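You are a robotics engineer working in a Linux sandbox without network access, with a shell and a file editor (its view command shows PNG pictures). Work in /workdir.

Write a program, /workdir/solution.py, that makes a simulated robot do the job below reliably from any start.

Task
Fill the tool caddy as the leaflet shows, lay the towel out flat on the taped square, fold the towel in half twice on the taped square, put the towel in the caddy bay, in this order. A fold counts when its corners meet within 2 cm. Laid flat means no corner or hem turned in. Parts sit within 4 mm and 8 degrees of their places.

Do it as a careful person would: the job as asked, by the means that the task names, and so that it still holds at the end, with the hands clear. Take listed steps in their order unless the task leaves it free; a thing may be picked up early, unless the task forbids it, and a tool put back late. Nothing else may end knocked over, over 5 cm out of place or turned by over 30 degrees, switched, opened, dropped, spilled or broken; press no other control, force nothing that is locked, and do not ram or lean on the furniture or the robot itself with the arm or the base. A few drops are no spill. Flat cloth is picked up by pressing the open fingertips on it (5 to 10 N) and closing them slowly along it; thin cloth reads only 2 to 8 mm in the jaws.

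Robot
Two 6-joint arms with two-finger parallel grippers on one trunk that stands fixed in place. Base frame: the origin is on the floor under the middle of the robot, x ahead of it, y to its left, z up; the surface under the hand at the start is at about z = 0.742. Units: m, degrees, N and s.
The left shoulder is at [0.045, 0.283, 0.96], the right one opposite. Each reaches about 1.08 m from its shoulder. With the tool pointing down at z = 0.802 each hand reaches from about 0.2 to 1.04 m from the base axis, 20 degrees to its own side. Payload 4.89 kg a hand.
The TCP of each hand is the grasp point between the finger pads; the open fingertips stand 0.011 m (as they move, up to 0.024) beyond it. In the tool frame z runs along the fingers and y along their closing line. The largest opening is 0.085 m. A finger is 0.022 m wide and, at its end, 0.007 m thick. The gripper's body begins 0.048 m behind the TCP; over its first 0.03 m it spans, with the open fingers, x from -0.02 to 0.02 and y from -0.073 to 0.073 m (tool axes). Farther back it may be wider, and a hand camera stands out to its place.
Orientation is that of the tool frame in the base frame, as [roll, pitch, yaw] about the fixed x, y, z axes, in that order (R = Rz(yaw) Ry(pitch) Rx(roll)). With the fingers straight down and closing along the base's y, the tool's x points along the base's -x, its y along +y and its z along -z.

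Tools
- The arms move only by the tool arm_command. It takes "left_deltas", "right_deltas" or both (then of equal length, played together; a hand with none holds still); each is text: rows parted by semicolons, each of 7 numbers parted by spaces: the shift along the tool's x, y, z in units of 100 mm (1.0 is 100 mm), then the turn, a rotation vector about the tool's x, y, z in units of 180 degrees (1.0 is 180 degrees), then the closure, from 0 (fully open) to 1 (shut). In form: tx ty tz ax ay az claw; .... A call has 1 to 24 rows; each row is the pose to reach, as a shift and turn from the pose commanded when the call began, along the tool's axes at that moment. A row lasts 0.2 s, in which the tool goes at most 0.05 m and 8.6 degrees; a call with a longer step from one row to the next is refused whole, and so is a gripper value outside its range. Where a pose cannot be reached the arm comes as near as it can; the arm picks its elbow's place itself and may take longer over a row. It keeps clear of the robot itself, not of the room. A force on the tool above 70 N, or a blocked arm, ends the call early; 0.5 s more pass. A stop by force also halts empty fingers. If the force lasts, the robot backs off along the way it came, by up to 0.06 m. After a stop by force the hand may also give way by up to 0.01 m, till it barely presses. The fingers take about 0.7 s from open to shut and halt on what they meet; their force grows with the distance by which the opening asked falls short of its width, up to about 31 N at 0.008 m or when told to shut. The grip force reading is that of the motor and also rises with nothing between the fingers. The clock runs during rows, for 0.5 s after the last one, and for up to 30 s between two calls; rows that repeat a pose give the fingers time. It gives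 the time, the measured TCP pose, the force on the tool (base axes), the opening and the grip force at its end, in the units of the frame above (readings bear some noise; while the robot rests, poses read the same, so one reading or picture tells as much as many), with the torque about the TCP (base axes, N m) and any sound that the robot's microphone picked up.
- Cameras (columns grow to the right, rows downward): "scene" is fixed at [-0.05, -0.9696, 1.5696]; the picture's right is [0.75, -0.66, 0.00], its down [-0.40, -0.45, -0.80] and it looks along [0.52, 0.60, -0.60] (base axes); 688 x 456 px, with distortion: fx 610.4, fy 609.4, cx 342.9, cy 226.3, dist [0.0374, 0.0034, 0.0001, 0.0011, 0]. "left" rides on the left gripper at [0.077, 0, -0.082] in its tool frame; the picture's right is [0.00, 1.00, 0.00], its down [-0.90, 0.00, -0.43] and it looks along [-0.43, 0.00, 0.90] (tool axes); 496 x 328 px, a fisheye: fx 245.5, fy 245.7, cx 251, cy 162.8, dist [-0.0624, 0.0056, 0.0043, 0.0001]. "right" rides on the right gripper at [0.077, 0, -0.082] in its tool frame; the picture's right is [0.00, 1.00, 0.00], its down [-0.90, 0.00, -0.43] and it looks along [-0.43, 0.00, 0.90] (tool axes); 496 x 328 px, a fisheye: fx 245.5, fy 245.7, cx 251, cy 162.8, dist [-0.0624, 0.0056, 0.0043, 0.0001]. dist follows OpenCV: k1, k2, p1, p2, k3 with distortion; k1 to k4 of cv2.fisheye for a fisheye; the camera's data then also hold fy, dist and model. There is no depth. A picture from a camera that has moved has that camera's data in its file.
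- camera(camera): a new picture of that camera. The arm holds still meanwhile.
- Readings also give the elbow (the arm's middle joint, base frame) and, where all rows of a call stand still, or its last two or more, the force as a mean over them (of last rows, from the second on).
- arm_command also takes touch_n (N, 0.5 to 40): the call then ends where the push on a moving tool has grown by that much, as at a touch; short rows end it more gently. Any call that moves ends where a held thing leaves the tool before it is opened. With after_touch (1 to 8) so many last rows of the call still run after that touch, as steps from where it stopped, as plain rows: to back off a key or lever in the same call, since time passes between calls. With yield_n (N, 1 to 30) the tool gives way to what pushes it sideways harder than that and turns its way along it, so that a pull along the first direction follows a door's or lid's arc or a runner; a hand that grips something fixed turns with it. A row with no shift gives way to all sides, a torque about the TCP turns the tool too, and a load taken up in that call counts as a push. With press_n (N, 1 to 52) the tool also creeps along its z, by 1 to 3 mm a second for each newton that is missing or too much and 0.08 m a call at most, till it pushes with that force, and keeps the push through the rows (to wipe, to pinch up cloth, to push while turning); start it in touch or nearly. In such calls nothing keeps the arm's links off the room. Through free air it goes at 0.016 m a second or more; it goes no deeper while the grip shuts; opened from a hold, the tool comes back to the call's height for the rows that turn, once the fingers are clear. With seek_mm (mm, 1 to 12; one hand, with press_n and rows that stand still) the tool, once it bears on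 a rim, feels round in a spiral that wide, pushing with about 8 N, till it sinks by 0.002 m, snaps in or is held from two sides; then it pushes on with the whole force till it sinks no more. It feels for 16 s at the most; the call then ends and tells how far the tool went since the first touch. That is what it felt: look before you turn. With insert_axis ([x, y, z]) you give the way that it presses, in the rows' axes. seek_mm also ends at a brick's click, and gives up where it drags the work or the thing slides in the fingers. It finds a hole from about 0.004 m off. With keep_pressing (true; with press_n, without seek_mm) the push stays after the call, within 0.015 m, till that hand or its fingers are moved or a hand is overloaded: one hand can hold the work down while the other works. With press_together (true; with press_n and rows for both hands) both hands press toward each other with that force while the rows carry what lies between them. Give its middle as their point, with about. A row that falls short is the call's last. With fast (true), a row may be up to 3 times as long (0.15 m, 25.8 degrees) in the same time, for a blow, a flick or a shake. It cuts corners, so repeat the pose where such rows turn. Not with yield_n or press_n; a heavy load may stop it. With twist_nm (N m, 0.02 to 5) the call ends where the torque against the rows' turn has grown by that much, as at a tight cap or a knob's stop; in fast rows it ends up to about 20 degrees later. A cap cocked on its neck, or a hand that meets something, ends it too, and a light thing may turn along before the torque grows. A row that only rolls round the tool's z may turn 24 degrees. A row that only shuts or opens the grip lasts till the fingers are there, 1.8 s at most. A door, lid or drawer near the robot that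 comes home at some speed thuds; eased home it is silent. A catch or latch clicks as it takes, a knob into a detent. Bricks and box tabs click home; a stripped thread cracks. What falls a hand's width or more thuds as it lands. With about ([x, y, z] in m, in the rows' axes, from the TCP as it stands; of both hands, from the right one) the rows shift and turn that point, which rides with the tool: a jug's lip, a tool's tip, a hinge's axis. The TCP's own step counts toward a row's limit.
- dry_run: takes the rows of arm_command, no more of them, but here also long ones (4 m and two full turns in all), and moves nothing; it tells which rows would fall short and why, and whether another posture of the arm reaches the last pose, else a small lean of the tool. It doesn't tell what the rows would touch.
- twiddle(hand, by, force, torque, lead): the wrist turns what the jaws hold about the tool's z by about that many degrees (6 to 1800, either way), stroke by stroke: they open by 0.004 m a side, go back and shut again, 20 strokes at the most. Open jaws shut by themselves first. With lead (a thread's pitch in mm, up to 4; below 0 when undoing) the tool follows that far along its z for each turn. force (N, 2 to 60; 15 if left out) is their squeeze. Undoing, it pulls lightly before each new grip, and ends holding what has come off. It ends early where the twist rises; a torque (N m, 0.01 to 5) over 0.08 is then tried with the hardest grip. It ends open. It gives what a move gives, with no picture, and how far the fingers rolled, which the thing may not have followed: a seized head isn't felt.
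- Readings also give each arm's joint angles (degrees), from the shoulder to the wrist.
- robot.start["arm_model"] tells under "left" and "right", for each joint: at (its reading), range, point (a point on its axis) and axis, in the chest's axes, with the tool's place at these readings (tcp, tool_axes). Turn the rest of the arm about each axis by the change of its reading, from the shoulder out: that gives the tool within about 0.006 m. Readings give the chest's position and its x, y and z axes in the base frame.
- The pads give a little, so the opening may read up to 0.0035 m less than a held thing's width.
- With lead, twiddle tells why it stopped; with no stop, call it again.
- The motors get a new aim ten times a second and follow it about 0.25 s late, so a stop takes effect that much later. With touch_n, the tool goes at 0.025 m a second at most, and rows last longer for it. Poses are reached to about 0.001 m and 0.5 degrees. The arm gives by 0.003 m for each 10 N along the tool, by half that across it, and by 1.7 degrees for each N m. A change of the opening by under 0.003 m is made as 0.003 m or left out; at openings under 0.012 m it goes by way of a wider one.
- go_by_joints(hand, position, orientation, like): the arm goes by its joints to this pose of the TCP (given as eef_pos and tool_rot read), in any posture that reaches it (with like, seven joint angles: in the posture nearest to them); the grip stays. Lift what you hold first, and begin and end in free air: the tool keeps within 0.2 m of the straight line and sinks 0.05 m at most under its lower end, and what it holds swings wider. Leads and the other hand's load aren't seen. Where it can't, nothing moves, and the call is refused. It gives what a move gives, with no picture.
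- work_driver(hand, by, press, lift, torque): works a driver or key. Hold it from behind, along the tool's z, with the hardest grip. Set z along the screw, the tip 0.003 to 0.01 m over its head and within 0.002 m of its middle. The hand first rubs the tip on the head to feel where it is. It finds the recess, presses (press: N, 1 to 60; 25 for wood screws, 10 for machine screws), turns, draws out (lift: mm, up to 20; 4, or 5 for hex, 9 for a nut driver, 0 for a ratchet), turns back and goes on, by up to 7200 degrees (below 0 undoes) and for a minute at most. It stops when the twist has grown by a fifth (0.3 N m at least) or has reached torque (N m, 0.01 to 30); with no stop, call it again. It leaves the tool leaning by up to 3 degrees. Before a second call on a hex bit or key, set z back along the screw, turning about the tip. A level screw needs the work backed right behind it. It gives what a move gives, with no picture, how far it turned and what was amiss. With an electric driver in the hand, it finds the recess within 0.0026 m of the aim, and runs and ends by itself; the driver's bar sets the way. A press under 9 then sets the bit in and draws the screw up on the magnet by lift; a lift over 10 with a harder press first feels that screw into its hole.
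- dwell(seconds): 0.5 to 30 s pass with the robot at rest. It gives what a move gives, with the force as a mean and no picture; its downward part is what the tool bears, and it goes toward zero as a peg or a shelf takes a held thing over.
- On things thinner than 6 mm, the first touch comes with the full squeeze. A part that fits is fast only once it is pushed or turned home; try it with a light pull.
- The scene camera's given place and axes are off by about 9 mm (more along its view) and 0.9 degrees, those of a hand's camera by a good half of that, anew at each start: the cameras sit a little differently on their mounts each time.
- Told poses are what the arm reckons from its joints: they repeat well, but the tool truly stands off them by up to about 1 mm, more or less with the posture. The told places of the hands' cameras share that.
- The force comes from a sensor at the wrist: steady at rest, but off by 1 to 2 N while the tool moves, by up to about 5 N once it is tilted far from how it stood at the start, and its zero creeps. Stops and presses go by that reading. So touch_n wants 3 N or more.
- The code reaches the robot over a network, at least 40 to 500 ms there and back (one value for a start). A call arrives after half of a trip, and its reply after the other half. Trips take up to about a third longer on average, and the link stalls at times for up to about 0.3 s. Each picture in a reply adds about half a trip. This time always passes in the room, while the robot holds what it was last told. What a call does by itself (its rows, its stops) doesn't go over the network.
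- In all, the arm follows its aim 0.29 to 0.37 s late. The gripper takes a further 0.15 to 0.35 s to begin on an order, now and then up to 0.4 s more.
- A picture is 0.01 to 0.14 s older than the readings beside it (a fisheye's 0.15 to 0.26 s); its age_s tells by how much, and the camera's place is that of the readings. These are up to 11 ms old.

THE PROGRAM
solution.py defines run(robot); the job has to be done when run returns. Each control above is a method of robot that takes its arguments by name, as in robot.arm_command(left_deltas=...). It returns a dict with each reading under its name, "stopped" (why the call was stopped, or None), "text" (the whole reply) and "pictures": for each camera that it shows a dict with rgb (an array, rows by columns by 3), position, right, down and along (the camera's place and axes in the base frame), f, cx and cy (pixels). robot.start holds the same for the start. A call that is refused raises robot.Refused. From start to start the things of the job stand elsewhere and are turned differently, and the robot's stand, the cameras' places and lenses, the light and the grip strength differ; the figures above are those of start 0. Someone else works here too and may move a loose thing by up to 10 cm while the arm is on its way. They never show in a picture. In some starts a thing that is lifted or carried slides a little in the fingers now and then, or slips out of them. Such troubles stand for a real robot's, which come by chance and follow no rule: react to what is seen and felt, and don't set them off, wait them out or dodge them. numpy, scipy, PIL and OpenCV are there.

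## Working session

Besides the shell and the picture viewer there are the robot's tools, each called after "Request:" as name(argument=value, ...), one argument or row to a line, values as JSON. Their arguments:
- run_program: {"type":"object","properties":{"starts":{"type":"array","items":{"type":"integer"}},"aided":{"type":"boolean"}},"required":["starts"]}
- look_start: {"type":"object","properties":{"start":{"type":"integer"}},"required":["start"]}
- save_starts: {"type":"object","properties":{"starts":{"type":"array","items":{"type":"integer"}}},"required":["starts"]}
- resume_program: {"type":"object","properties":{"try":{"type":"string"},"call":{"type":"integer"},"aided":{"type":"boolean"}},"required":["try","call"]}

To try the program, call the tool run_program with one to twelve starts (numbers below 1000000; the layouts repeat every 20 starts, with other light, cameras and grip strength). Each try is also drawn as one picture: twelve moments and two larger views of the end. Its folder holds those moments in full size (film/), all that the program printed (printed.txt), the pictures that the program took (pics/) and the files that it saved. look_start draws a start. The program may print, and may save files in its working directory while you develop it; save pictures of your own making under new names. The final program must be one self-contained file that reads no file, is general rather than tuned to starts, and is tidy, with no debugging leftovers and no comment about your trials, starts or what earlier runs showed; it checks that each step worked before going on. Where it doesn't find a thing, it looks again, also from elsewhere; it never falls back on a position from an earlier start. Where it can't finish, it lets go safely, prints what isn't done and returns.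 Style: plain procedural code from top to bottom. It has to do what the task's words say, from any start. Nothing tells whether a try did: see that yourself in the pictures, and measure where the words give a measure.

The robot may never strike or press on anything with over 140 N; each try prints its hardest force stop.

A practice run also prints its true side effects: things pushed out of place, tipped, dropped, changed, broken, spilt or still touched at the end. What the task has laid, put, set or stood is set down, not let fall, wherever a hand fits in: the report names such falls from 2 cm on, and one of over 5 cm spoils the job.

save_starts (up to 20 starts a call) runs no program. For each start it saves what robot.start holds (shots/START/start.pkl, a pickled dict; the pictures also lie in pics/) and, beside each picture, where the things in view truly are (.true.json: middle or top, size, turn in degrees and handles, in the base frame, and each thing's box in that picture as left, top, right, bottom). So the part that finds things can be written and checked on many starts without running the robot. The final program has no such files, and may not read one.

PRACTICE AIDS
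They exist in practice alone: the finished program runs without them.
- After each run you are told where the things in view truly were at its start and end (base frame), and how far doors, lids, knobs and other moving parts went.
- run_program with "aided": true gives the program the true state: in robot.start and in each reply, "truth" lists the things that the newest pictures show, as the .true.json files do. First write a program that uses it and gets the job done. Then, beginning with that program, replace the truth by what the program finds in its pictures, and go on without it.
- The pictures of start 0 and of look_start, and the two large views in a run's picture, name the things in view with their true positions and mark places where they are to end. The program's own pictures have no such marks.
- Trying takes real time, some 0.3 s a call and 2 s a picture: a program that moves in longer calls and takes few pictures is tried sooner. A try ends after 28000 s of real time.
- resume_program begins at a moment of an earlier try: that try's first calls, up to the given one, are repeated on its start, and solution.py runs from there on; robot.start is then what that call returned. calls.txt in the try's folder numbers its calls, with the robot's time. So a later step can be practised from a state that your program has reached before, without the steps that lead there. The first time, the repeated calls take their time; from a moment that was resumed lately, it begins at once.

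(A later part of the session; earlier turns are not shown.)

```bash
cd /workdir; cat dev/job3.py; cat dev/wrap.py; cat solution.py
```

```text
from job2 import *
def errs(bot,tag):
    peek(bot,tag); K=corners(); way=bearing(K[1]-K[0])-90
    res('   ',tag,mm(inframe(K[2]-K[1],way)),mm(inframe(K[3]-K[0],way)),'top',int(1000*(truth('towel')['top_z']-TABLE)))
def pat(bot,spots,u,f=4):
    """spots: hand -> (point, yaw, splay)"""
    spot=lambda h,x,z: tips(h,spots[h][0]+x*u+z*Z,spots[h][1],splay=spots[h][2])
    move(bot,{h:[spot(h,-0.003,0.055)] for h in spots},hold=4)
    move(bot,{h:[spot(h,-0.003,0.025),spot(h,0,0.012)] for h in spots},step=0.01,hold=2)
    move(bot,{h:[(pose(bot,h)[0]+0.003*u,)] for h in spots},rows=3,hold=3,press_n=f)
    rise(bot,spots,0.07)
def lander(paths,lat=0.004,pull=0.025,patting=True):
    def land(bot,G,hem,out,stations):
        u=heading(out); c=hem+lat*heading(out+90)
        carry(bot,{h:hold_poses(G,stations(c,out,*paths[h]))[h] for h in G},step=0.015)
        P.let_go_of_edge(bot,G,pull*u)
        if patting:
            errs(bot,'released')
            pat(bot,{h:(hem+SIDES[h]*0.12*heading(out+90)-0.027*u,G[h].yaw+out-G[h].out,0) for h in G},u)
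    P.land_first=land
def first(bot,o):
    fold_first(bot,o); c=folding_spot(bot)
    o=seen(bot,'once',c,0.35); K=corners(); way=bearing(K[1]-K[0])-90; q=fit_sides(o,30); u=heading(way)
    res('  ONCE',mm(inframe(K[2]-K[1],way)),mm(inframe(K[3]-K[0],way)),'len',mm([(K[1]-q[2])@u,(K[0]-q[3])@u]),'top',int(1000*(truth('towel')['top_z']-TABLE)),'slid',mm((K-D['K'])[[1,0]]@u),notes()[0])
    D['way']=way+90; D['K1']=K
    return o if max(np.linalg.norm(K[1]-K[2]),np.linalg.norm(K[0]-K[3]))<0.03 else None
def stack(tag,way,*more):
    K=corners(); xy=int(1000*max(np.linalg.norm((a-b)[:2]) for a in K for b in K))
    res('  %-5s'%tag,*[mm(inframe(K[i]-level(K[1],TABLE),way)) for i in (2,3,0)],'S%d/%d'%(xy,spreadof()),*more,*notes())
def second(bot,o):
    fold_second(bot,o); o=seen(bot,'twice',folding_spot(bot)+0.07*heading(30),0.3)
    stack('TWICE',D['way'],'slid',mm(inframe((D['K']-D['K1'])[1],D['way'])[:2]),mm(inframe((corners()-D['K'])[1],D['way'])[:2]))
    return o if spreadof()<45 else None
def third(bot,o):
    stow(bot,o); park_right(bot); bay=placed(bot.caddy,[BAY_MIDDLE,0,TABLE]); D['tag']='bay'; look_from(bot,'left',bay+0.3*Z,0,-12,OPEN)
    stack('BAY',nearest(bot.caddy[2],0,90),'centre',mm(relative(bot.caddy,np.array(truth('towel')['centre']))[:2]-[BAY_MIDDLE,0]))
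def whole(bot,*steps):
    spies(); prepare(bot); o=lay_flat(bot)
    for step in steps or (first,second,third):
        if o is not None: o=step(bot,o)
"""dev harness: logs calls, saves pictures with truth."""
import sys, pickle, time, builtins, traceback, os, shutil, inspect
sys.path.insert(0,'/workdir')
import numpy as np
import prog as P
D={'n':0,'calls':0,'t0':time.time(),'truth':{},'bot':None}
def log(*a):
    with open('log.txt','a') as f: builtins.print(*a,file=f)
def res(*a):
    with open('res.txt','a') as f: builtins.print(*a,file=f)
    log('##',*a)
SKIP=('move','travel','hop','look','look_from','arm_command','camera','where','f','<lambda>','<module>','wrapped','carry_part','rise','view_towel','<dictcomp>','spy')
def where():
    fr=sys._getframe(1)
    while fr and (fr.f_code.co_name in SKIP or fr.f_code.co_filename.endswith('wrap.py')): fr=fr.f_back
    part=fr.f_locals.get('part') if fr else None
    return (fr.f_code.co_name if fr else '?')+('-'+part.name if hasattr(part,'name') else '')
def short(v):
    if isinstance(v,np.ndarray): return str(np.round(v,4).tolist()).replace(' ','') if v.size<13 else 'arr%s'%(v.shape,)
    if isinstance(v,(tuple,list)): return '('+','.join(short(x) for x in v[:8])+')'
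    if isinstance(v,(float,np.floating)): return '%.4f'%v
    if isinstance(v,dict): return v.get('name') or '{'+','.join('%s:%s'%(k,short(x)) for k,x in v.items())+'}'
    if hasattr(v,'__dict__'): return 'ns'
    return str(v)[:60]
class Proxy:
    def __init__(s,robot): s.r=robot; s.start=robot.start; s.Refused=robot.Refused; s.note(robot.start)
    def note(s,r):
        for t in r.get('truth') or []: D['truth'][t['name']]=t
    def arm_command(s,**kw):
        r=s.r.arm_command(**kw); D['calls']+=1
        hs=[h for h in P.HANDS if h+'_deltas' in kw]
        extra=[l[:170] for l in r['text'].split('\n') if l and not l.startswith(('clock','left_','right_','chest','left joints','right joints'))]
        log('%3d %6.1f %4.0f %-18s'%(D['calls'],r['clock'],time.time()-D['t0'],where()),' | '.join('%s %s F%s%s gap %.4f g%.0f'%(h[0],r[h+'_eef_pos'],r[h+'_ft_force'],' T%s R%s'%(r[h+'_torque'],r[h+'_tool_rot']) if 'press_n' in kw or D.get('torque') else '',r[h+'_finger_gap'],r[h+'_grasp_force']) for h in hs).replace(', ',','),{k:v for k,v in kw.items() if 'deltas' not in k} or '',extra or '')
        return r
    def dwell(s,**kw): D['calls']+=1; return s.r.dwell(**kw)
    def dry_run(s,**kw): D['calls']+=1; return s.r.dry_run(**kw)
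    def go_by_joints(s,**kw): D['calls']+=1; return s.r.go_by_joints(**kw)
    def camera(s,camera):
        r=s.r.camera(camera=camera); D['calls']+=1; D['n']+=1; s.note(r); bot=D['bot']; tag=D.pop('tag',None) or where()
        d=dict(pic=r['pictures'][camera],truth=r.get('truth'),r={k:v for k,v in bot.reading.items() if k not in('pictures','truth','arm_model')},tag=tag,cam=camera)
        if camera in bot.gain: d.update(gain=bot.gain[camera],mount=bot.mount[camera])
        pickle.dump(d,open('p%03d_%s_%s.pkl'%(D['n'],camera,tag),'wb'))
        log('%3d   pic %d %s %s'%(D['calls'],D['n'],camera,tag))
        return r
def watch(*names):
    for name in names:
        def make(fn,name):
            def wrapped(*a,**k):
                v=fn(*a,**k); log('      %s(%s) -> %s'%(name,','.join(x.name for x in a if hasattr(x,'name')),short(v))); return v
            return wrapped
        setattr(P,name,make(getattr(P,name),name))
def begin(robot):
    shutil.copy('/workdir/prog.py','prog_used.py')
    D['bot']=bot=P.start(Proxy(robot)); return bot
def truth(name): return D['truth'].get(name)
def guarded(fn,*a):
    try: fn(*a); return True
    except Exception as e:
        log(traceback.format_exc()); res('FAILED',repr(e)[:200]); return False
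def ticket(tag):
    for k in range(100):
        try: os.close(os.open(f'/tmp/ticket_{tag}_{k}',os.O_CREAT|os.O_EXCL)); return k
        except FileExistsError: pass
import sys; sys.path.insert(0,'/workdir/dev')
from job3 import *
def patted(bot,o):
    K=corners(); u=heading(D['way']); v=heading(D['way']+90)
    pat(bot,{'left':(level(K[1],TABLE)-0.012*u+0.018*v,D['way']-90,0)},u,8)
    o=seen(bot,'patted',folding_spot(bot)+0.07*heading(30),0.3); stack('PAT',D['way']); return o if spreadof()<35 else None
def job(bot):
    k=ticket('t'); p,q=k%3,k%4
    slack=lambda x:((-0.105,0.087),(-0.078,0.05),(x,0.025))
    if p==0: lander({'left':slack(-0.050),'right':slack(-0.040)})
    if p==1: lander({'left':slack(-0.050),'right':((-0.09,0.10),(-0.064,0.062),(-0.042,0.025))})
    if p==2: lander({'left':slack(-0.044),'right':slack(-0.036)}); P.FIRST_INSET,P.FIRST_BITE=0.045,0.027
    l,r,P.END_BITE=((0.042,0.046,0.031),(0.02,0.068,0.031),(0.02,0.068,0.025),(0.03,0.056,0.021))[q]; P.END_INSETS={'left':l,'right':r}; P.FLAP=P.END_BITE+0.008
    res(k,'p',p,'q',q,l,r,P.END_BITE)
    whole(bot,first,second,patted,third)
def run(robot):
    guarded(job,begin(robot))
```

```bash
cd /workdir; sed -n 330,665p prog.py
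```

```text
    for reach in reaches:
        normals = placed((0, 0, place[2]), outline[1])
        points = placed(place, outline[0]) + swell * normals
        steps = np.linspace(-reach, reach, 41)
        lines = points[:, None] + steps[:, None] * normals[:, None]
        pixel = np.linalg.norm(points.mean(axis=0) - pic.position) / pic.focal[0]
        rise = gaussian_filter1d(sample(pic, image, lines), 0.6 * pixel * 20 / reach, axis=1, order=1, mode="nearest")
        offsets, strength = steps[rise.argmax(axis=1)], np.maximum(rise.max(axis=1), 0)
        strength *= sample(pic, pic.free, lines).min(axis=1) > 0.5
        weight = np.sqrt(np.minimum(strength / (np.percentile(strength, 70) + 1e-9), 1.0))
        basis = np.c_[normals[:, :2], np.cross(points - level(place, 0), normals)[:, 2], np.ones(len(points))]
        change = least_squares(lambda v: np.r_[weight * (basis @ v - offsets) / (0.5 * pixel), v / [0.01, 0.01, 0.1, 0.002]],
                               np.zeros(4), loss="cauchy", x_scale=0.001).x
        place += [change[0], change[1], np.degrees(change[2])]
        swell += change[3]
    agree = (abs(basis @ change - offsets) < pixel) & (weight > 0.35)
    return SimpleNamespace(place=place, swell=swell, seen=points + offsets[:, None] * normals, agree=agree)


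def fit_mount(sightings, place):
    """How the camera sits on its mount, from edges of one thing seen in several pictures.

    Each sighting is (picture, points seen, the same points and their normals in the thing's frame).
    """
    rays = [(seen - pic.position) @ pic.axes.T for pic, seen, _, _ in sightings]

    def misfit(v):
        errors = [v[:6] / [0.003, 0.003, 0.006, 0.006, 0.006, 0.006]]
        for ray, (pic, _, points, normals) in zip(rays, sightings):
            pic = remounted(pic, v[:6])
            direction = ray @ pic.axes
            hits = pic.position + direction * ((points[:, 2] - pic.position[2]) / direction[:, 2])[:, None]
            off = np.sum((hits - placed(v[6:], points)) * placed((0, 0, v[8]), normals), axis=1)
            errors.append(off * pic.focal[0] / np.linalg.norm(ray, axis=1))
        return np.concatenate(errors)

    fit = least_squares(misfit, np.r_[np.zeros(6), place], loss="soft_l1", f_scale=0.7, x_scale="jac")
    return fit.x[:6], fit.x[6:], np.median(abs(fit.fun[6:]))


# ---------------------------------------------------------------- the caddy and the tray

def caddy_pattern(points):
    block, bay = within(points, (0, 0), BLOCK_SIZE), within(points, (BAY_MIDDLE, 0), BAY_SIZE)
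    by_block = within(points, (0, 0), np.add(BLOCK_SIZE, 0.03)) & ~block
    around = within(points, (CADDY_MIDDLE, 0), np.add(CADDY_SIZE, 0.03)) & ~within(points, (CADDY_MIDDLE, 0), CADDY_SIZE)
    taken = within(points, (0, 0), (0.024, 0.23)) | within(points, (0, 0.058), (0.056, 0.128))
    return [("blue", block & ~taken, 0.5), ("blue", by_block, -0.5), ("white", bay, 0.2), ("green", block | bay, -1.0),
            ("green", around, 0.3)]


def tray_pattern(points):
    tray = within(points, (0, 0), TRAY_SIZE)
    around = within(points, (0, 0), np.add(TRAY_SIZE, 0.03)) & ~tray
    return [("white", tray, 0.5), ("green", tray, -1.0), ("green", around, 0.5), ("white", around, -0.3)]


def find_caddy(pic, known=None):
    """The caddy's place, close to where it is known to have been or else anywhere on the table; or None."""
    if known is None:
        known = match(pic, caddy_pattern, (0.58, -0.2), 0.33, range(-180, 180, 6), BLOCK_TOP, 0.005)[0]
    place, score = match(pic, caddy_pattern, known, 0.04, known[2] + np.arange(-6, 6.1), BLOCK_TOP, 0.002)
    return place if score > 0.55 and abs(place - known)[:2].max() < 0.035 else None


def find_hole(pic, caddy, part):
    """The middle of the part's hole, or None where it is filled or hidden."""
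    spots = grid((*placed(caddy, part.hole * Y)[:2], caddy[2]), (0.02, 0.02), 0.001, BLOCK_TOP).reshape(-1, 1, 3)
    points, normals = circle(part.bore, 0.0)
    outside, inside = (sample(pic, pic.light * pic.blue, spots + points + side * normals) for side in (0.0015, -0.0015))
    spot = spots[np.log((outside + 0.05) / (inside + 0.05)).clip(-0.3, 0.3).mean(axis=1).argmax(), 0]
    rim = fit_outline(pic, pic.light, circle(part.bore, BLOCK_TOP), level(spot, 0), (0.003, 0.002))
    empty = sample(pic, pic.white + pic.yellow + pic.red, spot + points * 0.6).mean() < 0.1
    return level(rim.place, BLOCK_TOP) if empty and rim.agree.mean() > 0.6 and abs(rim.swell) < 0.002 else None


def sight_holes(pic, caddy):
    """The holes that a picture shows, as a sighting for fit_mount."""
    found = [(find_hole(pic, caddy, part), [0, part.hole, BLOCK_TOP]) for part in PARTS]
    found = np.array([pair for pair in found if pair[0] is not None]).reshape(-1, 2, 3).repeat(2, axis=0)
    return pic, found[:, 0], found[:, 1], np.tile([X, Y], (len(found) // 2, 1))


def find_tray(pic, known=None):
    """The tray's place, close to where it is known to have been or else anywhere on the table; or None."""
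    if known is None:
        place, score = match(pic, tray_pattern, (0.55, -0.35), 0.3, range(-90, 90, 5), TRAY_RIM, 0.005)
    else:
        place, score = match(pic, tray_pattern, known, 0.03, known[2] + np.arange(-9, 10, 3), TRAY_RIM, 0.004)
    rim = fit_outline(pic, -pic.rgb[..., 0], rectangle(TRAY_SIZE, TRAY_RIM), place, (0.01, 0.005, 0.003))
    ends = rim.agree[abs(rectangle(TRAY_SIZE, TRAY_RIM)[1][:, 0]) > 0]
    return rim.place if score > 0.6 and rim.agree.mean() > 0.3 and ends.mean() > 0.2 else None


def find_bowl(pic, part, around, span, foot):
    """The foot of the mortar or the sieve, standing upright at the height foot; or None."""
    z = foot + part.height
    points, normals = circle(BOWL_RADIUS, 0.0, 32)
    bare = (1 - pic.green) * (1 - pic.blue) * pic.free
    spots = grid(level(around, 0), (2 * span, 2 * span), 0.0015, z).reshape(-1, 1, 3)
    spots = spots[sample(pic, bare * (pic.light < 0.75), spots + 0.7 * points[::4]).mean(axis=1) > 0.7]
    rim, inside = (sample(pic, pic.light, spots + points + side * normals) for side in (0.0012, -0.003))
    score = np.log((rim + 0.05) / (inside + 0.05)).clip(-0.2, 0.2).mean(axis=1) / 0.2
    score *= (sample(pic, pic.brass, spots + points).mean(axis=1) > 0.3) == (part.name == "sieve")
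    if not (score > 0.7).any():
        return None
    fit = fit_outline(pic, pic.light, circle(BOWL_RADIUS, z), level(spots[score.argmax(), 0], 0), (0.003, 0.002))
    return level(fit.place, foot) if fit.agree.mean() > 0.5 else None


def is_seated(pic, caddy, part):
    """Whether the picture shows the part upright in its hole."""
    foot = placed(caddy, [0, part.hole, part.floor])
    if part.colour is None:
        seen = find_bowl(pic, part, foot, 0.015, part.floor)
        return seen is not None and np.linalg.norm(seen - foot) < 0.007
    shafts = grid(level(foot, 0), (0.014, 0.014), 0.001, foot[2]).reshape(-1, 1, 3) + np.outer(np.arange(0.028, 0.056, 0.002), Z)
    return sample(pic, getattr(pic, part.colour), shafts).mean(axis=1).max() > 0.5


def search(bot, find, what):
    """Looks over the right half of the table from one point after another until find sees its thing."""
    for x, y, yaw in ((0.58, -0.24, 0), (0.56, -0.40, 0), (0.62, -0.12, 0), (0.45, -0.3, 0), (0.55, -0.45, 60)):
        place = find(look_from(bot, "right", np.array([x, y, 1.2]), yaw, -12))
        if place is not None:
            return place
    raise Unfinished("the %s was not found" % what)


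def placing_yaw(caddy):
    """The hand's yaw over the block: jaws across the row, camera on the side of the holes still empty."""
    return nearest(caddy[2] + 90, 45)


def calibrate_right(bot):
    """Finds the caddy and, from its holes seen from all sides, how the right camera sits."""
    for _ in range(3):
        bot.caddy = search(bot, find_caddy, "caddy")
        sightings = []
        for shift, z, turn in ((0.05, 0.98, -90), (0, 0.895, -135), (0, 0.895, -85), (0, 0.895, -35),
                               (0, 0.895, 15), (-0.04, 0.96, 0)):
            hop(bot, "right", placed(bot.caddy, [0, shift, z]), down(placing_yaw(bot.caddy) + turn), OPEN, 0.89)
            pic = look(bot, "right")
            caddy = find_caddy(pic, bot.caddy)
            if caddy is None:
                break
            sightings.append(sight_holes(pic, caddy))
        sightings = [s for s in sightings if len(s[1]) >= 6]
        if len(sightings) >= 5:
            mount, caddy, misfit = fit_mount(sightings, bot.caddy)
            if misfit < 0.5:
                bot.mount["right"], bot.caddy = mount, caddy
                return
    raise Unfinished("the caddy's holes could not be measured")


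def locate_part(bot, part):
    """Looks at a part from close above. Gives its foot and the yaw to grip it with."""
    foot = placed(bot.tray, [part.stand, 0, TRAY_FLOOR])
    for _ in range(6):
        yaw = bot.tray[2] + part.turn
        pic = look_from(bot, "right", level(foot, 0.975) - 0.02 * heading(yaw), yaw, 0, OPEN)
        if part.colour is None:
            seen = find_bowl(pic, part, foot, 0.12, foot[2])
            if seen is None:
                seen = search(bot, lambda view: find_bowl(view, part, foot, 0.25, TRAY_FLOOR), part.name)
            raised = (within(relative(bot.tray, seen), (0, 0), TRAY_SIZE)
                      or within(relative(bot.caddy, seen), (BAY_MIDDLE, 0), BAY_SIZE))
            seen[2] = TRAY_FLOOR if raised else TABLE
        else:
            tray = find_tray(pic, bot.tray)
            bot.tray = search(bot, find_tray, "tray") if tray is None else tray
            seen = placed(bot.tray, [part.stand, 0, TRAY_FLOOR])
        if np.linalg.norm(seen - foot) < 0.012 and seen[2] == foot[2] and pose(bot, "right")[0][2] < 0.95:
            return seen, bot.tray[2] + part.turn
        foot = seen
    raise Unfinished("the %s was not found" % part.name)


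def holds(bot, part):
    return bot.opening["right"] == 0 and abs(gap(bot, "right") - part.width) < 0.004


def carry_part(bot, part, way, **how):
    """Moves the right hand with a part in it. False if the part has slipped out."""
    arrived = move(bot, {"right": way}, **how)
    if not arrived and holds(bot, part) and "left the tool" not in str(bot.reading["stopped"]):
        raise Unfinished("the hand with the %s was stopped on its way" % part.name)
    return arrived and holds(bot, part)


def let_go_of_part(bot, part):
    move(bot, {"right": [(None, None, part.width + 0.016)]})
    travel(bot, {"right": [(level(pose(bot, "right")[0], max(0.90, pose(bot, "right")[0][2])),)]}, step=0.03)


def pick_part(bot, part):
    """Lifts a part clear of the others. Gives where its foot is in the tool frame, or None if it isn't held."""
    foot, yaw = locate_part(bot, part)
    grip = foot + part.grip * Z
    hop(bot, "right", foot + (part.height + 0.03) * Z, down(yaw), min(OPEN, part.width + 0.03), 0.893)
    if move(bot, {"right": [(grip, down(yaw))]}, touch_n=6):
        move(bot, {"right": [(grip, down(yaw), part.width + 0.008)]})
        move(bot, {"right": [(None, None, 0.0)]})
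    tcp, turn = pose(bot, "right")
    if (holds(bot, part) and carry_part(bot, part, [(tcp + 0.03 * Z,)], step=0.01)
            and carry_part(bot, part, [(level(tcp, CARRY_HEIGHT + part.grip),)], step=0.03)):
        return turn.inv().apply(foot - tcp) * [1, 0, 1]
    let_go_of_part(bot, part)
    return None


def locate_hole(bot, part):
    """Looks at the part's hole from close above, past the part in the jaws. None if that has slipped out."""
    for back in (0.015, 0.0, 0.03, 0.015):
        turn = down(placing_yaw(bot.caddy))
        tcp = placed(bot.caddy, [0, part.hole, CARRY_HEIGHT + part.grip]) - turn.apply((CAMERA[0] - back) * X)
        if not carry_part(bot, part, [(tcp, turn)]):
            return None
        pic = look(bot, "right")
        caddy = find_caddy(pic, bot.caddy)
        bot.caddy = search(bot, find_caddy, "caddy") if caddy is None else caddy
        hole = None if caddy is None else find_hole(pic, caddy, part)
        if hole is not None:
            return hole
    raise Unfinished("the hole for the %s was not found" % part.name)


def insert_part(bot, part, foot):
    """Lowers the held part to the bottom of its hole, feeling for the hole if it meets the rim."""
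    def depth():
        return BLOCK_TOP - pose(bot, "right")[0][2] + foot[2]

    for _ in range(4):
        hole = locate_hole(bot, part)
        turn = down(placing_yaw(bot.caddy))
        at_rim = None if hole is None else hole - turn.apply(foot)
        if hole is None or not carry_part(bot, part, [(level(at_rim, CARRY_HEIGHT + part.grip), turn),
                                                      (at_rim + 0.022 * Z,)], step=0.03):
            return False
        if move(bot, {"right": [(at_rim + 0.003 * Z, turn)]}, touch_n=4):
            move(bot, {"right": [(at_rim + (part.floor - BLOCK_TOP - 0.005) * Z, turn)]}, step=0.002, touch_n=4)
        if depth() < BLOCK_TOP - part.floor - 0.002:
            move(bot, {"right": [()]}, rows=10, press_n=5)
        if depth() < 0.005:
            move(bot, {"right": [()]}, rows=3, press_n=8, seek_mm=4)
        if depth() > 0.005:
            return True
        if not carry_part(bot, part, [(level(pose(bot, "right")[0], CARRY_HEIGHT + part.grip),)], step=0.02):
            return False
    raise Unfinished("the %s would not go into its hole" % part.name)


def square_blade(bot, part):
    """Pinches the seated spatula's flat blade, which turns it along the row."""
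    tcp, turn = pose(bot, "right")
    move(bot, {"right": [(None, None, 0.022)]})
    travel(bot, {"right": [(tcp + (part.height - part.grip + 0.006) * Z, turn)]}, step=0.02)
    move(bot, {"right": [(None, None, 0.0)]}, rows=8, hold=3)


def check_seat(bot, part):
    for back in (0.06, 0.04, 0.08):
        yaw = placing_yaw(bot.caddy)
        pic = look_from(bot, "right", placed(bot.caddy, [0, part.hole, 0.98]) - back * heading(yaw), yaw, 0, OPEN)
        caddy = find_caddy(pic, bot.caddy)
        bot.caddy = search(bot, find_caddy, "caddy") if caddy is None else caddy
        if is_seated(pic, bot.caddy, part):
            return True
    return False


def seat_part(bot, part):
    for _ in range(5):
        foot = pick_part(bot, part)
        if foot is None:
            continue
        inserted = insert_part(bot, part, foot)
        if inserted and part.name == "spatula":
            square_blade(bot, part)
        let_go_of_part(bot, part)
        if inserted and check_seat(bot, part):
            return
    raise Unfinished("the %s could not be put in its place" % part.name)


def fill_caddy(bot):
    calibrate_right(bot)
    bot.tray = search(bot, find_tray, "tray")
    for part in PARTS:
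        seat_part(bot, part)


# ---------------------------------------------------------------- the taped square

def square_pattern(points):
    return [("yellow", within(points, (0, 0), (SQUARE,) * 2) & ~within(points, (0, 0), (SQUARE - 2 * TAPE,) * 2), 1.0)]


def find_square(pic):
    place, score = match(pic, square_pattern, (0.6, 0.2), 0.25, range(-45, 45, 3), TABLE, 0.006)
    return place if score > 0.4 else None


def sight_tape(pic, square):
    """The edges of the tape that a picture shows, as a sighting for fit_mount."""
    outer, inner = rectangle((SQUARE,) * 2, TABLE, 0.01, 0.025), rectangle((SQUARE - 2 * TAPE,) * 2, TABLE, 0.01)
    points, normals = np.r_[outer[0], inner[0]], np.r_[-outer[1], inner[1]]
    seen = placed(square, points)
    across = placed((0, 0, square[2]), normals)
    steps = np.linspace(-0.02, 0.02, 81)
    lines = seen[:, None] + steps[:, None] * across[:, None]
    rise = gaussian_filter1d(sample(pic, pic.rgb[..., 0] - pic.rgb[..., 2], lines), 2.5, axis=1, order=1, mode="nearest")
    seen += steps[rise.argmax(axis=1), None] * across
    clear = (sample(pic, pic.yellow * pic.free, seen + 0.006 * across) > 0.5) & (sample(pic, pic.green * pic.free, seen - 0.007 * across) > 0.5)
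    return pic, seen[clear], points[clear], normals[clear]


def calibrate_left(bot):
    """Finds the taped square and, from its edges seen from several sides, how the left camera sits."""
    for x, y in ((0.56, 0.22), (0.62, 0.12), (0.48, 0.32)):
        square = find_square(look_from(bot, "left", np.array([x, y, 1.22]), 0, -12, OPEN))
        if square is None:
            continue
        sightings = [sight_tape(look_from(bot, "left", placed(square, eye), yaw, pitch), square) for eye, yaw, pitch in (
            ((-0.02, 0.02, 1.2), 0, -12), ((-0.05, 0.08, 1.12), -70, -5), ((-0.05, -0.03, 1.12), 55, -8),
            ((-0.13, 0.02, 1.06), 0, 8))]
        if min(len(sighting[1]) for sighting in sightings) > 60:
            mount, square, misfit = fit_mount(sightings, square)
            if misfit < 0.6:
                bot.mount["left"], bot.square = mount, square
                return
    raise Unfinished("the taped square was not found")


# ---------------------------------------------------------------- seeing the towel
```

```bash
cd /workdir; sed -n 665,1078p prog.py
```

```text
# ---------------------------------------------------------------- seeing the towel

def towel_outline(pic, region, z, caddy=None):
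    """The outline, anticlockwise, of the red-checked thing within a region (place, size) at the height z; or None."""
    ground = grid(*region, CELL, z)
    cloth = sample(pic, pic.cloth * pic.free, ground) > 0.5
    if caddy is not None:
        for rim in (TABLE, BLOCK_TOP):
            hiding = pic.position + (ground - pic.position) * (rim - pic.position[2]) / (z - pic.position[2])
            cloth &= ~within(relative(caddy, hiding.reshape(-1, 3)), (CADDY_MIDDLE, 0), np.add(CADDY_SIZE, 0.008)).reshape(cloth.shape)
    count, labels = cv2.connectedComponents(cv2.morphologyEx(cloth.astype(np.uint8), cv2.MORPH_OPEN, np.ones((3, 3))))
    checks = np.bincount(labels.ravel(), sample(pic, pic.red, ground).ravel(), count)[1:] * CELL ** 2
    if count < 2 or checks.max() < 2e-5:
        return None
    rim = max(cv2.findContours((labels == checks.argmax() + 1).astype(np.uint8), cv2.RETR_EXTERNAL, cv2.CHAIN_APPROX_NONE)[0], key=len)
    return resampled(ground[rim[:, 0, 1], rim[:, 0, 0]])


def fit_sides(outline, yaw=0.0):
    """The corners of the four-sided figure that fits an outline, anticlockwise from the near right one as seen along yaw."""
    yaw = nearest(cv2.minAreaRect(outline[:, :2].astype(np.float32))[2], yaw, 90)
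    own = relative((0, 0, yaw), outline)[:, :2]
    own = (own - own.min(axis=0)) / np.ptp(own, axis=0) - 0.5
    lines = []
    for axis, sign in ((0, -1), (1, -1), (0, 1), (1, 1)):
        side = outline[(sign * own[:, axis] > abs(own[:, 1 - axis])) & (abs(own[:, 1 - axis]) < 0.42), :2]
        dx, dy, x, y = cv2.fitLine(side.astype(np.float32), cv2.DIST_L1, 0, 1e-4, 1e-4).ravel()
        lines.append([dy, -dx, dx * y - dy * x])
    corners = np.cross(lines, np.roll(lines, -1, axis=0))
    return np.c_[corners[:, :2] / corners[:, 2:], np.full(4, TABLE)]


def resampled(outline):
    """The outline smoothed, with its points CELL apart."""
    ring = gaussian_filter1d(outline, 1.0, axis=0, mode="wrap")
    ring = np.r_[ring, ring[:1]]
    run = np.r_[0, np.linalg.norm(np.diff(ring, axis=0), axis=1).cumsum()]
    return np.array([np.interp(np.arange(0, run[-1], CELL), run, v) for v in ring.T]).T


def find_corners(outline):
    """The points of an outline that may be the towel's own corners, in the outline's order.

    Each has its tip, its inward bearing, its place on the outline, how much of the tip is missing, and a score.
    """
    before, after = (np.roll(outline, k, axis=0) - outline for k in (16, -16))
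    angles = np.degrees(np.arctan2(np.cross(after, before)[:, 2], np.sum(after * before, axis=1))) % 360
    corners = []
    for i in np.flatnonzero((angles < 150) & (angles == minimum_filter1d(angles, 29, mode="wrap"))):
        arms = [np.take(outline, i + side * np.arange(7, 23), axis=0, mode="wrap") for side in (-1, 1)]
        ways = [unit(arm[8:].mean(axis=0) - arm[:8].mean(axis=0)) for arm in arms]
        bend = sum(np.cross(arm - arm.mean(axis=0), way)[:, 2].std() for arm, way in zip(arms, ways))
        angle = (bearing(ways[0]) - bearing(ways[1])) % 360
        back = np.linalg.lstsq(np.c_[ways[0], -ways[1]], arms[1].mean(axis=0) - arms[0].mean(axis=0), rcond=None)[0]
        blunt = np.linalg.norm(arms[0].mean(axis=0) + back[0] * ways[0] - outline, axis=1).min()
        corners.append(SimpleNamespace(tip=outline[i], inward=bearing(ways[1]) + angle / 2, index=i, blunt=blunt,
                                       score=1 - abs(angle - 88) / 60 - bend / 0.004 - min(blunt, 0.012) / 0.03))
    return corners


def find_hem(outline):
    """The two corners, one for each hand, that are most likely the ends of one free hem facing away from the robot."""
    best = SimpleNamespace(score=-np.inf)
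    for first, second in permutations(find_corners(outline), 2):
        count = (second.index - first.index) % len(outline)
        hem = np.take(outline, first.index + np.arange(count + 1), axis=0, mode="wrap")[:, :2].astype(np.float32)
        hull = cv2.convexHull(hem)
        notch = max(cv2.pointPolygonTest(hull, tuple(map(float, p)), True) for p in hem[::3])
        facing = np.sin(np.radians(bearing(second.tip - first.tip)))
        score = (first.score + second.score + min(facing, 0.5) - notch / 0.03
                 - max(0.23 - count * CELL, count * CELL - 0.30, 0) / 0.06
                 - max(0.17 - np.linalg.norm(second.tip - first.tip), 0) / 0.02)
        if score > best.score:
            best = SimpleNamespace(ends={"right": first, "left": second}, length=count * CELL, score=score)
    return best


def hem_grips(outline, hem, inset):
    """For each hand, the point of the hem that lies inset from its end, and the bearing of the hem's outside there."""
    grips = {}
    for hand, side in SIDES.items():
        stretch = np.take(outline, hem.ends[hand].index - side * int(inset / CELL) + np.arange(-12, 13), axis=0, mode="wrap")
        grips[hand] = level(stretch.mean(axis=0), TABLE), bearing(stretch[13:].mean(axis=0) - stretch[:12].mean(axis=0)) - 90
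    return grips


def lies_flat(bot, outline):
    """Whether the towel lies on the square at its full size, lengthwise, with all four corners whole."""
    corners = fit_sides(outline)
    missing = max(np.linalg.norm(outline - corner, axis=1).min() for corner in corners)
    return (cv2.contourArea(outline[:, :2].astype(np.float32)) > np.prod(TOWEL) and missing < 0.012
            and np.linalg.norm(corners[1] - corners[0]) > np.mean(TOWEL)
            and within(relative(bot.square, corners), (0, 0), (SQUARE - TAPE,) * 2).all())


def still_there(bot, hand, outline, point):
    """Whether a hand's camera sees the towel's edge where the outline has it, around a point."""
    pic = look(bot, hand)
    outward = np.cross(np.roll(outline, -3, axis=0) - np.roll(outline, 3, axis=0), Z) / (6 * CELL)
    near = np.linalg.norm(outline - point, axis=1) < 0.06
    inside, outside = (outline[near] + side * 0.008 * outward[near] for side in (-1, 1))
    free = sample(pic, pic.free, inside) * sample(pic, pic.free, outside) > 0.5
    return np.sum((sample(pic, pic.cloth, inside) > sample(pic, pic.cloth, outside) + 0.4)[free]) > 0.5 * free.sum()


def sight_corner(bot, hand, expected, inward):
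    """The place of the towel's corner that lies on the table near expected, as a hand's camera sees it; or None."""
    outline = towel_outline(look(bot, hand), ((*expected[:2], 0), (0.5, 0.5)), TABLE + 0.002)
    corners = [corner for corner in ([] if outline is None else find_corners(outline))
               if abs(nearest(corner.inward - inward, 0)) < 25 and np.linalg.norm(corner.tip - expected) < 0.06]
    return level(max(corners, key=lambda corner: corner.score).tip, TABLE) if corners else None


def park_right(bot):
    """Draws the right hand back toward the robot, then aside."""
    here, turn = pose(bot, "right")
    rest = np.array([0.40, bot.square[1] - 0.58, 1.02])
    if np.linalg.norm(here - rest) > 0.03:
        high = level(here, max(here[2], 0.92))
        back = np.array([min(here[0], max(0.45, bot.square[0] - 0.05)), here[1], high[2]])
        travel(bot, {"right": [(high, leaned("right", high, turn)), (back, down(45)), (rest, down(45), OPEN)]})


def view_towel(bot, middle, height):
    """The towel's outline as seen from above a point; or None."""
    park_right(bot)
    pic = look_from(bot, "left", level(middle, TABLE) + height * (Z - 0.09 * X), 0, -12, OPEN)
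    return towel_outline(pic, ((*middle[:2], 0), (0.7, 0.7)), TABLE + 0.002, bot.caddy)


def find_towel(bot, around, height):
    """The towel's outline as seen from straight above it. Looks where it is expected, then all over the square."""
    for shift in ((0, 0, 0), None, (-0.12, -0.12, 0), (0.12, 0.12, 0), (0.12, -0.12, 0), (-0.12, 0.12, 0)):
        middle = around if shift is None or not any(shift) else placed(bot.square, shift)
        outline = view_towel(bot, middle, height if shift == (0, 0, 0) else 0.46)
        for _ in range(3):
            if outline is None:
                break
            seen = (outline.min(axis=0) + outline.max(axis=0)) / 2
            if np.linalg.norm((seen - middle)[:2]) < 0.035:
                return outline
            middle, outline = seen, view_towel(bot, seen, height)
    raise Unfinished("the towel was not found")


# ---------------------------------------------------------------- handling cloth

def tips(hand, point, yaw, opening=0.0, both=False, splay=0.0):
    """The waypoint that has the fingertips on either side of point, leaned no more than the reach demands.

    With both, the hand leans only in the way that keeps both fingertips at one height.
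    With splay, it leans that much toward its camera's side to begin with.
    """
    def stretch(turn):
        return arm_stretch(hand, point - 0.022 * turn.apply(Z), turn)

    axis = heading(yaw + 90) if both else heading(bearing(point - [0.06, 0.42 * SIDES[hand], 0]) + 90)
    for angle in range(46):
        turn = min((Rotation.from_rotvec(side * angle * axis, degrees=True) * down(yaw, splay) for side in (1, -1)), key=stretch)
        if stretch(turn) < 0.80:
            break
    low = 0.011 * abs(turn.apply(X)[2]) + (opening / 2 + 0.007) * abs(turn.apply(Y)[2])
    return point - finger_length(opening) * turn.apply(Z) + low * Z, turn, opening


def fingertips(bot, hand):
    tcp, turn = pose(bot, hand)
    return tcp + finger_length(gap(bot, hand)) * turn.apply(Z)


def rise(bot, hands, height):
    """Lifts the hands straight up till their fingertips are that far over the table."""
    ways = {}
    for hand in hands:
        tcp, turn = pose(bot, hand)
        tcp[2] = max(tcp[2], TABLE + height + 0.024)
        ways[hand] = [(tcp, leaned(hand, tcp, turn, 0.812))]
    travel(bot, ways, step=0.03)


def load(bot, hand):
    """The force on a hand along its fingers, and the torque about the line between its fingertips' middles."""
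    turn = pose(bot, hand)[1]
    force, torque = (turn.inv().apply(bot.reading[hand + name]) for name in ("_ft_force", "_torque"))
    return np.array([force[2], torque[0] + 0.022 * force[1]])


def press_evenly(bot, hands, span):
    """Presses the open fingertips down, rolling each hand until both of them bear."""
    idle = {hand: load(bot, hand) for hand in hands}
    rolls = dict.fromkeys(hands, 0.0)
    for _ in range(7):
        move(bot, {hand: [(None, pose(bot, hand)[1] * Rotation.from_euler("x", rolls[hand], degrees=True))]
                   for hand in hands}, hold=2, press_n=PRESS)
        for hand in hands:
            force, torque = load(bot, hand) - idle[hand]
            uneven = np.clip(torque / (max(-force, 4.0) * span / 2), -1, 1)
            if abs(uneven) < 0.5:
                rolls[hand] = 0.0
            else:
                rolls[hand] = np.clip(2 * rolls[hand], -1.6, 1.6) if uneven * rolls[hand] > 0 else 0.4 * uneven
        if not any(rolls.values()):
            return


def pinch_spot(grip, bite):
    """The point between the open fingertips for pinching an edge, and their opening."""
    opening = bite + 0.016
    return grip.point - (bite - opening / 2) * heading(grip.out), opening


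def hover(bot, grips, bite):
    """Brings the open fingers over the edge points to be pinched."""
    rise(bot, grips, 0.10)
    ways = {}
    for hand, grip in grips.items():
        point, opening = pinch_spot(grip, bite)
        ways[hand] = [tips(hand, level(point, 0.90 if hand == "right" else 0.85), grip.yaw, opening, False, grip.splay),
                      tips(hand, point + 0.05 * Z, grip.yaw, opening, True, grip.splay)]
    travel(bot, ways, hold=2)


def pinch(bot, grips, bite):
    """Presses the hovering fingers on both sides of an edge and closes them.

    The finger on the cloth keeps its place, and the hand rolls so that the other one stays down on the table.
    """
    ways = {}
    for hand, grip in grips.items():
        point, opening = pinch_spot(grip, bite)
        ways[hand] = [tips(hand, point + z * Z, grip.yaw, opening, True, grip.splay) for z in (0.03, 0.012, 0.005, 0.003)]
    move(bot, ways, hold=3)
    press_evenly(bot, grips, opening + 0.007)
    for hand, grip in grips.items():
        tcp, turn = pose(bot, hand)
        ways[hand] = []
        for share, width in [*zip(np.linspace(0.15, 0.85, 5), np.linspace(opening, 0.02, 6)[1:]), (1.0, 0.0)]:
            roll = turn.apply(Y)[2] * ((opening + 0.007) / (max(width, 0.02) + 0.007) - 1) * KEEP
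            ways[hand].append((tcp - share * (opening / 2 - 0.005) * heading(grip.out), turn * Rotation.from_rotvec(roll * X), width))
    move(bot, ways, hold=4, press_n=PRESS)
    bot.reading = bot.robot.dwell(seconds=1.0)


def take_edge(bot, outline, grips, bite):
    """Pinches the towel's edge, once the hands' cameras have shown that it has not been moved."""
    hover(bot, grips, bite)
    if not all(still_there(bot, hand, outline, grip.point) for hand, grip in grips.items()):
        raise Spoiled("the towel is not where it was seen")
    pinch(bot, grips, bite)


def carry(bot, ways, **how):
    """A move with the towel in the hands, which has to keep it there."""
    move(bot, ways, **how)
    if bot.reading["stopped"] and "touch_n" not in how or min(gap(bot, hand) for hand in ways) < 0.0007:
        raise Spoiled("the towel slipped from the fingers")


def edge_grips(ends, facing, insets, splay=0):
    """Grips for both hands on the edge between ends; facing is 1 where it faces away from the robot, else -1."""
    line = bearing(ends["left"] - ends["right"])
    return {hand: SimpleNamespace(point=level(ends[hand] - side * insets[hand] * heading(line), TABLE), out=line - 90 * facing,
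                                  side=side * facing, yaw=line - 90 - 90 * side, splay=splay) for hand, side in SIDES.items()}


def held_width(bot):
    return np.linalg.norm(fingertips(bot, "left") - fingertips(bot, "right"))


def hold_poses(grips, stations):
    """Waypoints for the hands that hold one edge. A station is (its middle, the bearing of its outside, their distance)."""
    return {hand: [tips(hand, middle + grip.side * width / 2 * heading(out + 90), grip.yaw + out - grip.out, splay=grip.splay)
                   for middle, out, width in stations] for hand, grip in grips.items()}


def let_go_of_edge(bot, grips, pull):
    """Opens the hands with a last pull, so that the pinched edge springs open and sinks down without a pleat."""
    move(bot, {hand: [(pose(bot, hand)[0] + pull, None, 0.05)] for hand in grips}, hold=3)
    rise(bot, grips, 0.07)


def pat(bot, grips, edge, out, width, ahead):
    """Pats the ridge that a pinch has left flat with the closed fingers, toward the edge, whose middle is given."""
    for back in PATS:
        move(bot, hold_poses(grips, [(edge - back * ahead + 0.05 * Z, out, width)]), step=0.025, hold=3)
        move(bot, hold_poses(grips, [(edge + (0.003 - back) * ahead + 0.010 * Z, out, width)]), step=0.01, hold=2)
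        move(bot, {hand: [(pose(bot, hand)[0] + 0.003 * ahead,)] for hand in grips}, rows=3, hold=3, press_n=PRESS)
        rise(bot, grips, 0.05)


# ---------------------------------------------------------------- the towel's steps

def spread(bot, outline, hem, middle):
    """Lifts the towel by one hem, pulls that taut and lays the towel out around middle."""
    grips = {hand: SimpleNamespace(point=point, out=out, yaw=out - 90 * SIDES[hand], side=SIDES[hand], splay=0)
             for hand, (point, out) in hem_grips(outline, hem, INSET).items()}
    take_edge(bot, outline, grips, BITE)
    carry(bot, {hand: [(pose(bot, hand)[0] + 0.06 * Z, leaned(hand, pose(bot, hand)[0] + 0.06 * Z, pose(bot, hand)[1], 0.812))]
                for hand in HANDS}, step=0.03)
    high = np.array([max(middle[0] - 0.20, 0.30), middle[1], TABLE + 0.36])
    end = level(middle + (TOWEL[0] / 2 - 0.052) * X, TABLE + 0.025)
    carry(bot, hold_poses(grips, [(high, 0, hem.length - 2 * INSET - 0.025)]), step=0.04, hold=1)
    carry(bot, hold_poses(grips, [(high, 0, TOWEL[0] - 2 * INSET)]), step=0.002, touch_n=3)
    width = held_width(bot) - 0.005
    way = high + 0.03 * X - 0.06 * Z, end - 0.07 * X + 0.035 * Z, end
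    carry(bot, hold_poses(grips, [(point, 0, width) for point in way]), step=0.03)
    let_go_of_edge(bot, grips, 0.025 * X)


def sight_free_hem(bot, middle, out):
    """The middle of the hem that lies on the table ahead of the hands, and the bearing of its outside."""
    half = {hand: side * TOWEL[1] / 2 * heading(out + 90) for hand, side in SIDES.items()}
    ends = {hand: sight_corner(bot, hand, middle + half[hand], out - 135 * side) for hand, side in SIDES.items()}
    if ends["left"] is None or ends["right"] is None:
        return next((ends[hand] - half[hand] for hand in HANDS if ends[hand] is not None), middle), out
    return (ends["left"] + ends["right"]) / 2, bearing(ends["left"] - ends["right"]) - 90


def lay_flat(bot):
    """Spreads the towel until it lies flat on the square, and returns its outline."""
    middle = placed(bot.square, [0, 0.03, TABLE])
    outline = find_towel(bot, middle - [0.07, 0.09, 0], 0.35)
    for _ in range(6):
        if lies_flat(bot, outline):
            return outline
        spread(bot, outline, find_hem(outline), middle)
        outline = find_towel(bot, middle, 0.45)
    raise Unfinished("the towel could not be laid flat")


def folding_spot(bot):
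    """Where the once folded towel is to lie: on the square, in easy reach and clear of the caddy."""
    x, y = bot.square[:2]
    rim = placed(bot.caddy, rectangle(CADDY_SIZE, 0.0)[0] + CADDY_MIDDLE * X)[:, 1].max()
    return np.array([np.clip(0.58, x - 0.035, x + 0.035), np.clip(rim + 0.22, y - 0.035, y + 0.05), TABLE])


def fold_first(bot, outline):
    """Lifts the flat towel by its far hem, lays its lower half down backward and brings the hem onto the free one."""
    corners = fit_sides(outline)
    grips = edge_grips({"left": corners[2], "right": corners[1]}, 1, dict.fromkeys(HANDS, FIRST_INSET))
    take_edge(bot, outline, grips, FIRST_BITE)
    width, held = held_width(bot) + 0.002, level(fingertips(bot, "left") + fingertips(bot, "right"), 2 * TABLE) / 2
    first, out = grips["left"].out, SPINE - 90
    hem = folding_spot(bot) + TOWEL[0] / 4 * heading(out)

    def stations(point, out, *steps):
        return [(point + ahead * heading(out) + height * Z, out, width) for ahead, height in steps]

    carry(bot, hold_poses(grips, stations(held, first, (-0.01, 0.07), (-0.115, 0.275)) + stations(hem, (first + out) / 2, (0, 0.375))
                          + stations(hem, out, (DRAG, 0.375))), step=0.035, hold=3)
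    carry(bot, hold_poses(grips, stations(hem, out, (DRAG, 0.335), (-0.045, 0.285), (-0.125, 0.245), (-0.24, 0.14))), step=0.025, hold=3)
    hem, out = sight_free_hem(bot, hem, out)
    carry(bot, hold_poses(grips, stations(hem, out, (-0.15, 0.12))), step=0.02, hold=3)
    hem, out = sight_free_hem(bot, hem, out)
    way = (-0.105, 0.087), (-0.078, 0.05), (-FIRST_BITE - 0.013, 0.025)
    carry(bot, hold_poses(grips, stations(hem + SHIFT * heading(out + 90), out + 2.5, *way)), step=0.015)
    let_go_of_edge(bot, grips, 0.025 * heading(out))
    pat(bot, grips, hem + SHIFT * heading(out + 90), out, TOWEL[1] - 0.05, heading(out))


def fold_second(bot, outline):
    """Turns the near end of the once folded towel over onto its far end."""
    corners = fit_sides(outline, SPINE)
    grips = edge_grips({"left": corners[3], "right": corners[0]}, -1, END_INSETS, SPLAY)
    take_edge(bot, outline, grips, END_BITE)
    ahead = unit(corners[1] - corners[0])
    across, out = np.cross(Z, ahead), bearing(-ahead)
    aside = ((fingertips(bot, "left") + fingertips(bot, "right")) / 2 - corners[0]) @ across
    radius = np.linalg.norm(corners[1] - corners[0]) / 2 - FLAP
    fold = (corners[0] + corners[1]) / 2 + aside * across
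    arc = [fold - radius * np.cos(a) * ahead + max(0.9 * radius * np.sin(a), DROP) * Z - END_SHIFT * a / np.pi * across
           for a in np.radians(np.arange(20, 181, 20))]
    carry(bot, hold_poses(grips, [(point, out, held_width(bot)) for point in arc]), step=0.02, hold=1)
    move(bot, {hand: [(None, None, 0.04)] for hand in HANDS}, hold=3)
    sweep(bot, ahead)
    rise(bot, HANDS, 0.06)
    pat(bot, grips, corners[1] + 0.08 * across, out, 0.12, ahead)


def sweep(bot, ahead):
    move(bot, {hand: [(pose(bot, hand)[0] + 0.04 * ahead,)] for hand in HANDS}, step=0.01)


def stow(bot, outline):
    """Lifts the folded towel by its four hems and lays it into the bay."""
    corners = fit_sides(outline, SPINE)
    first = bearing(corners[2] - corners[1]) - 90
    grips = {"left": SimpleNamespace(point=corners[1] + STACK_INSET * heading(first + 90), out=first, side=0, splay=0, yaw=first - 90)}
    take_edge(bot, outline, grips, STACK_BITE)
    tip, length = fingertips(bot, "left"), TOWEL[1] / 2
    hang, out = length - STACK_BITE, nearest(bot.caddy[2], first - 30, 90)
    bay = placed(bot.caddy, [BAY_MIDDLE, 0, BAY_FLOOR]) - (TOWEL[0] / 4 - STACK_INSET) * heading(out + 90)
    foot = bay - (length / 2 + 0.005) * heading(out)
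    carry(bot, hold_poses(grips, [(tip + 0.05 * Z - 0.01 * heading(first), first, 0),
                                  (tip + hang * (Z - 0.6 * heading(first)), first, 0),
                                  (tip + (hang + 0.07) * Z - 0.6 * hang * heading(first), first, 0),
                                  (foot + (hang + 0.07) * Z, out, 0)]), step=0.025, hold=3)
    end = bay + (length / 2 - STACK_BITE - 0.005) * heading(out) + 0.025 * Z
    carry(bot, hold_poses(grips, [(foot + (hang + 0.01) * Z, out, 0),
                                  (foot + hang * (0.55 * heading(out) + 0.75 * Z), out, 0), (end, out, 0)]), step=0.015)
    let_go_of_edge(bot, grips, 0.02 * heading(out))
    pat(bot, grips, end - 0.025 * Z + (STACK_BITE + 0.01) * heading(out) - (STACK_INSET - 0.02) * heading(out + 90), out, 0, heading(out))


def start(robot):
    return SimpleNamespace(robot=robot, reading=robot.start, gain={}, opening={hand: OPEN for hand in HANDS},
                           mount={hand: np.zeros(6) for hand in HANDS})


def run(robot):
    bot = start(robot)
    hop(bot, "left", np.array([0.45, 0.45, 1.05]), down(0))
    fill_caddy(bot)
```

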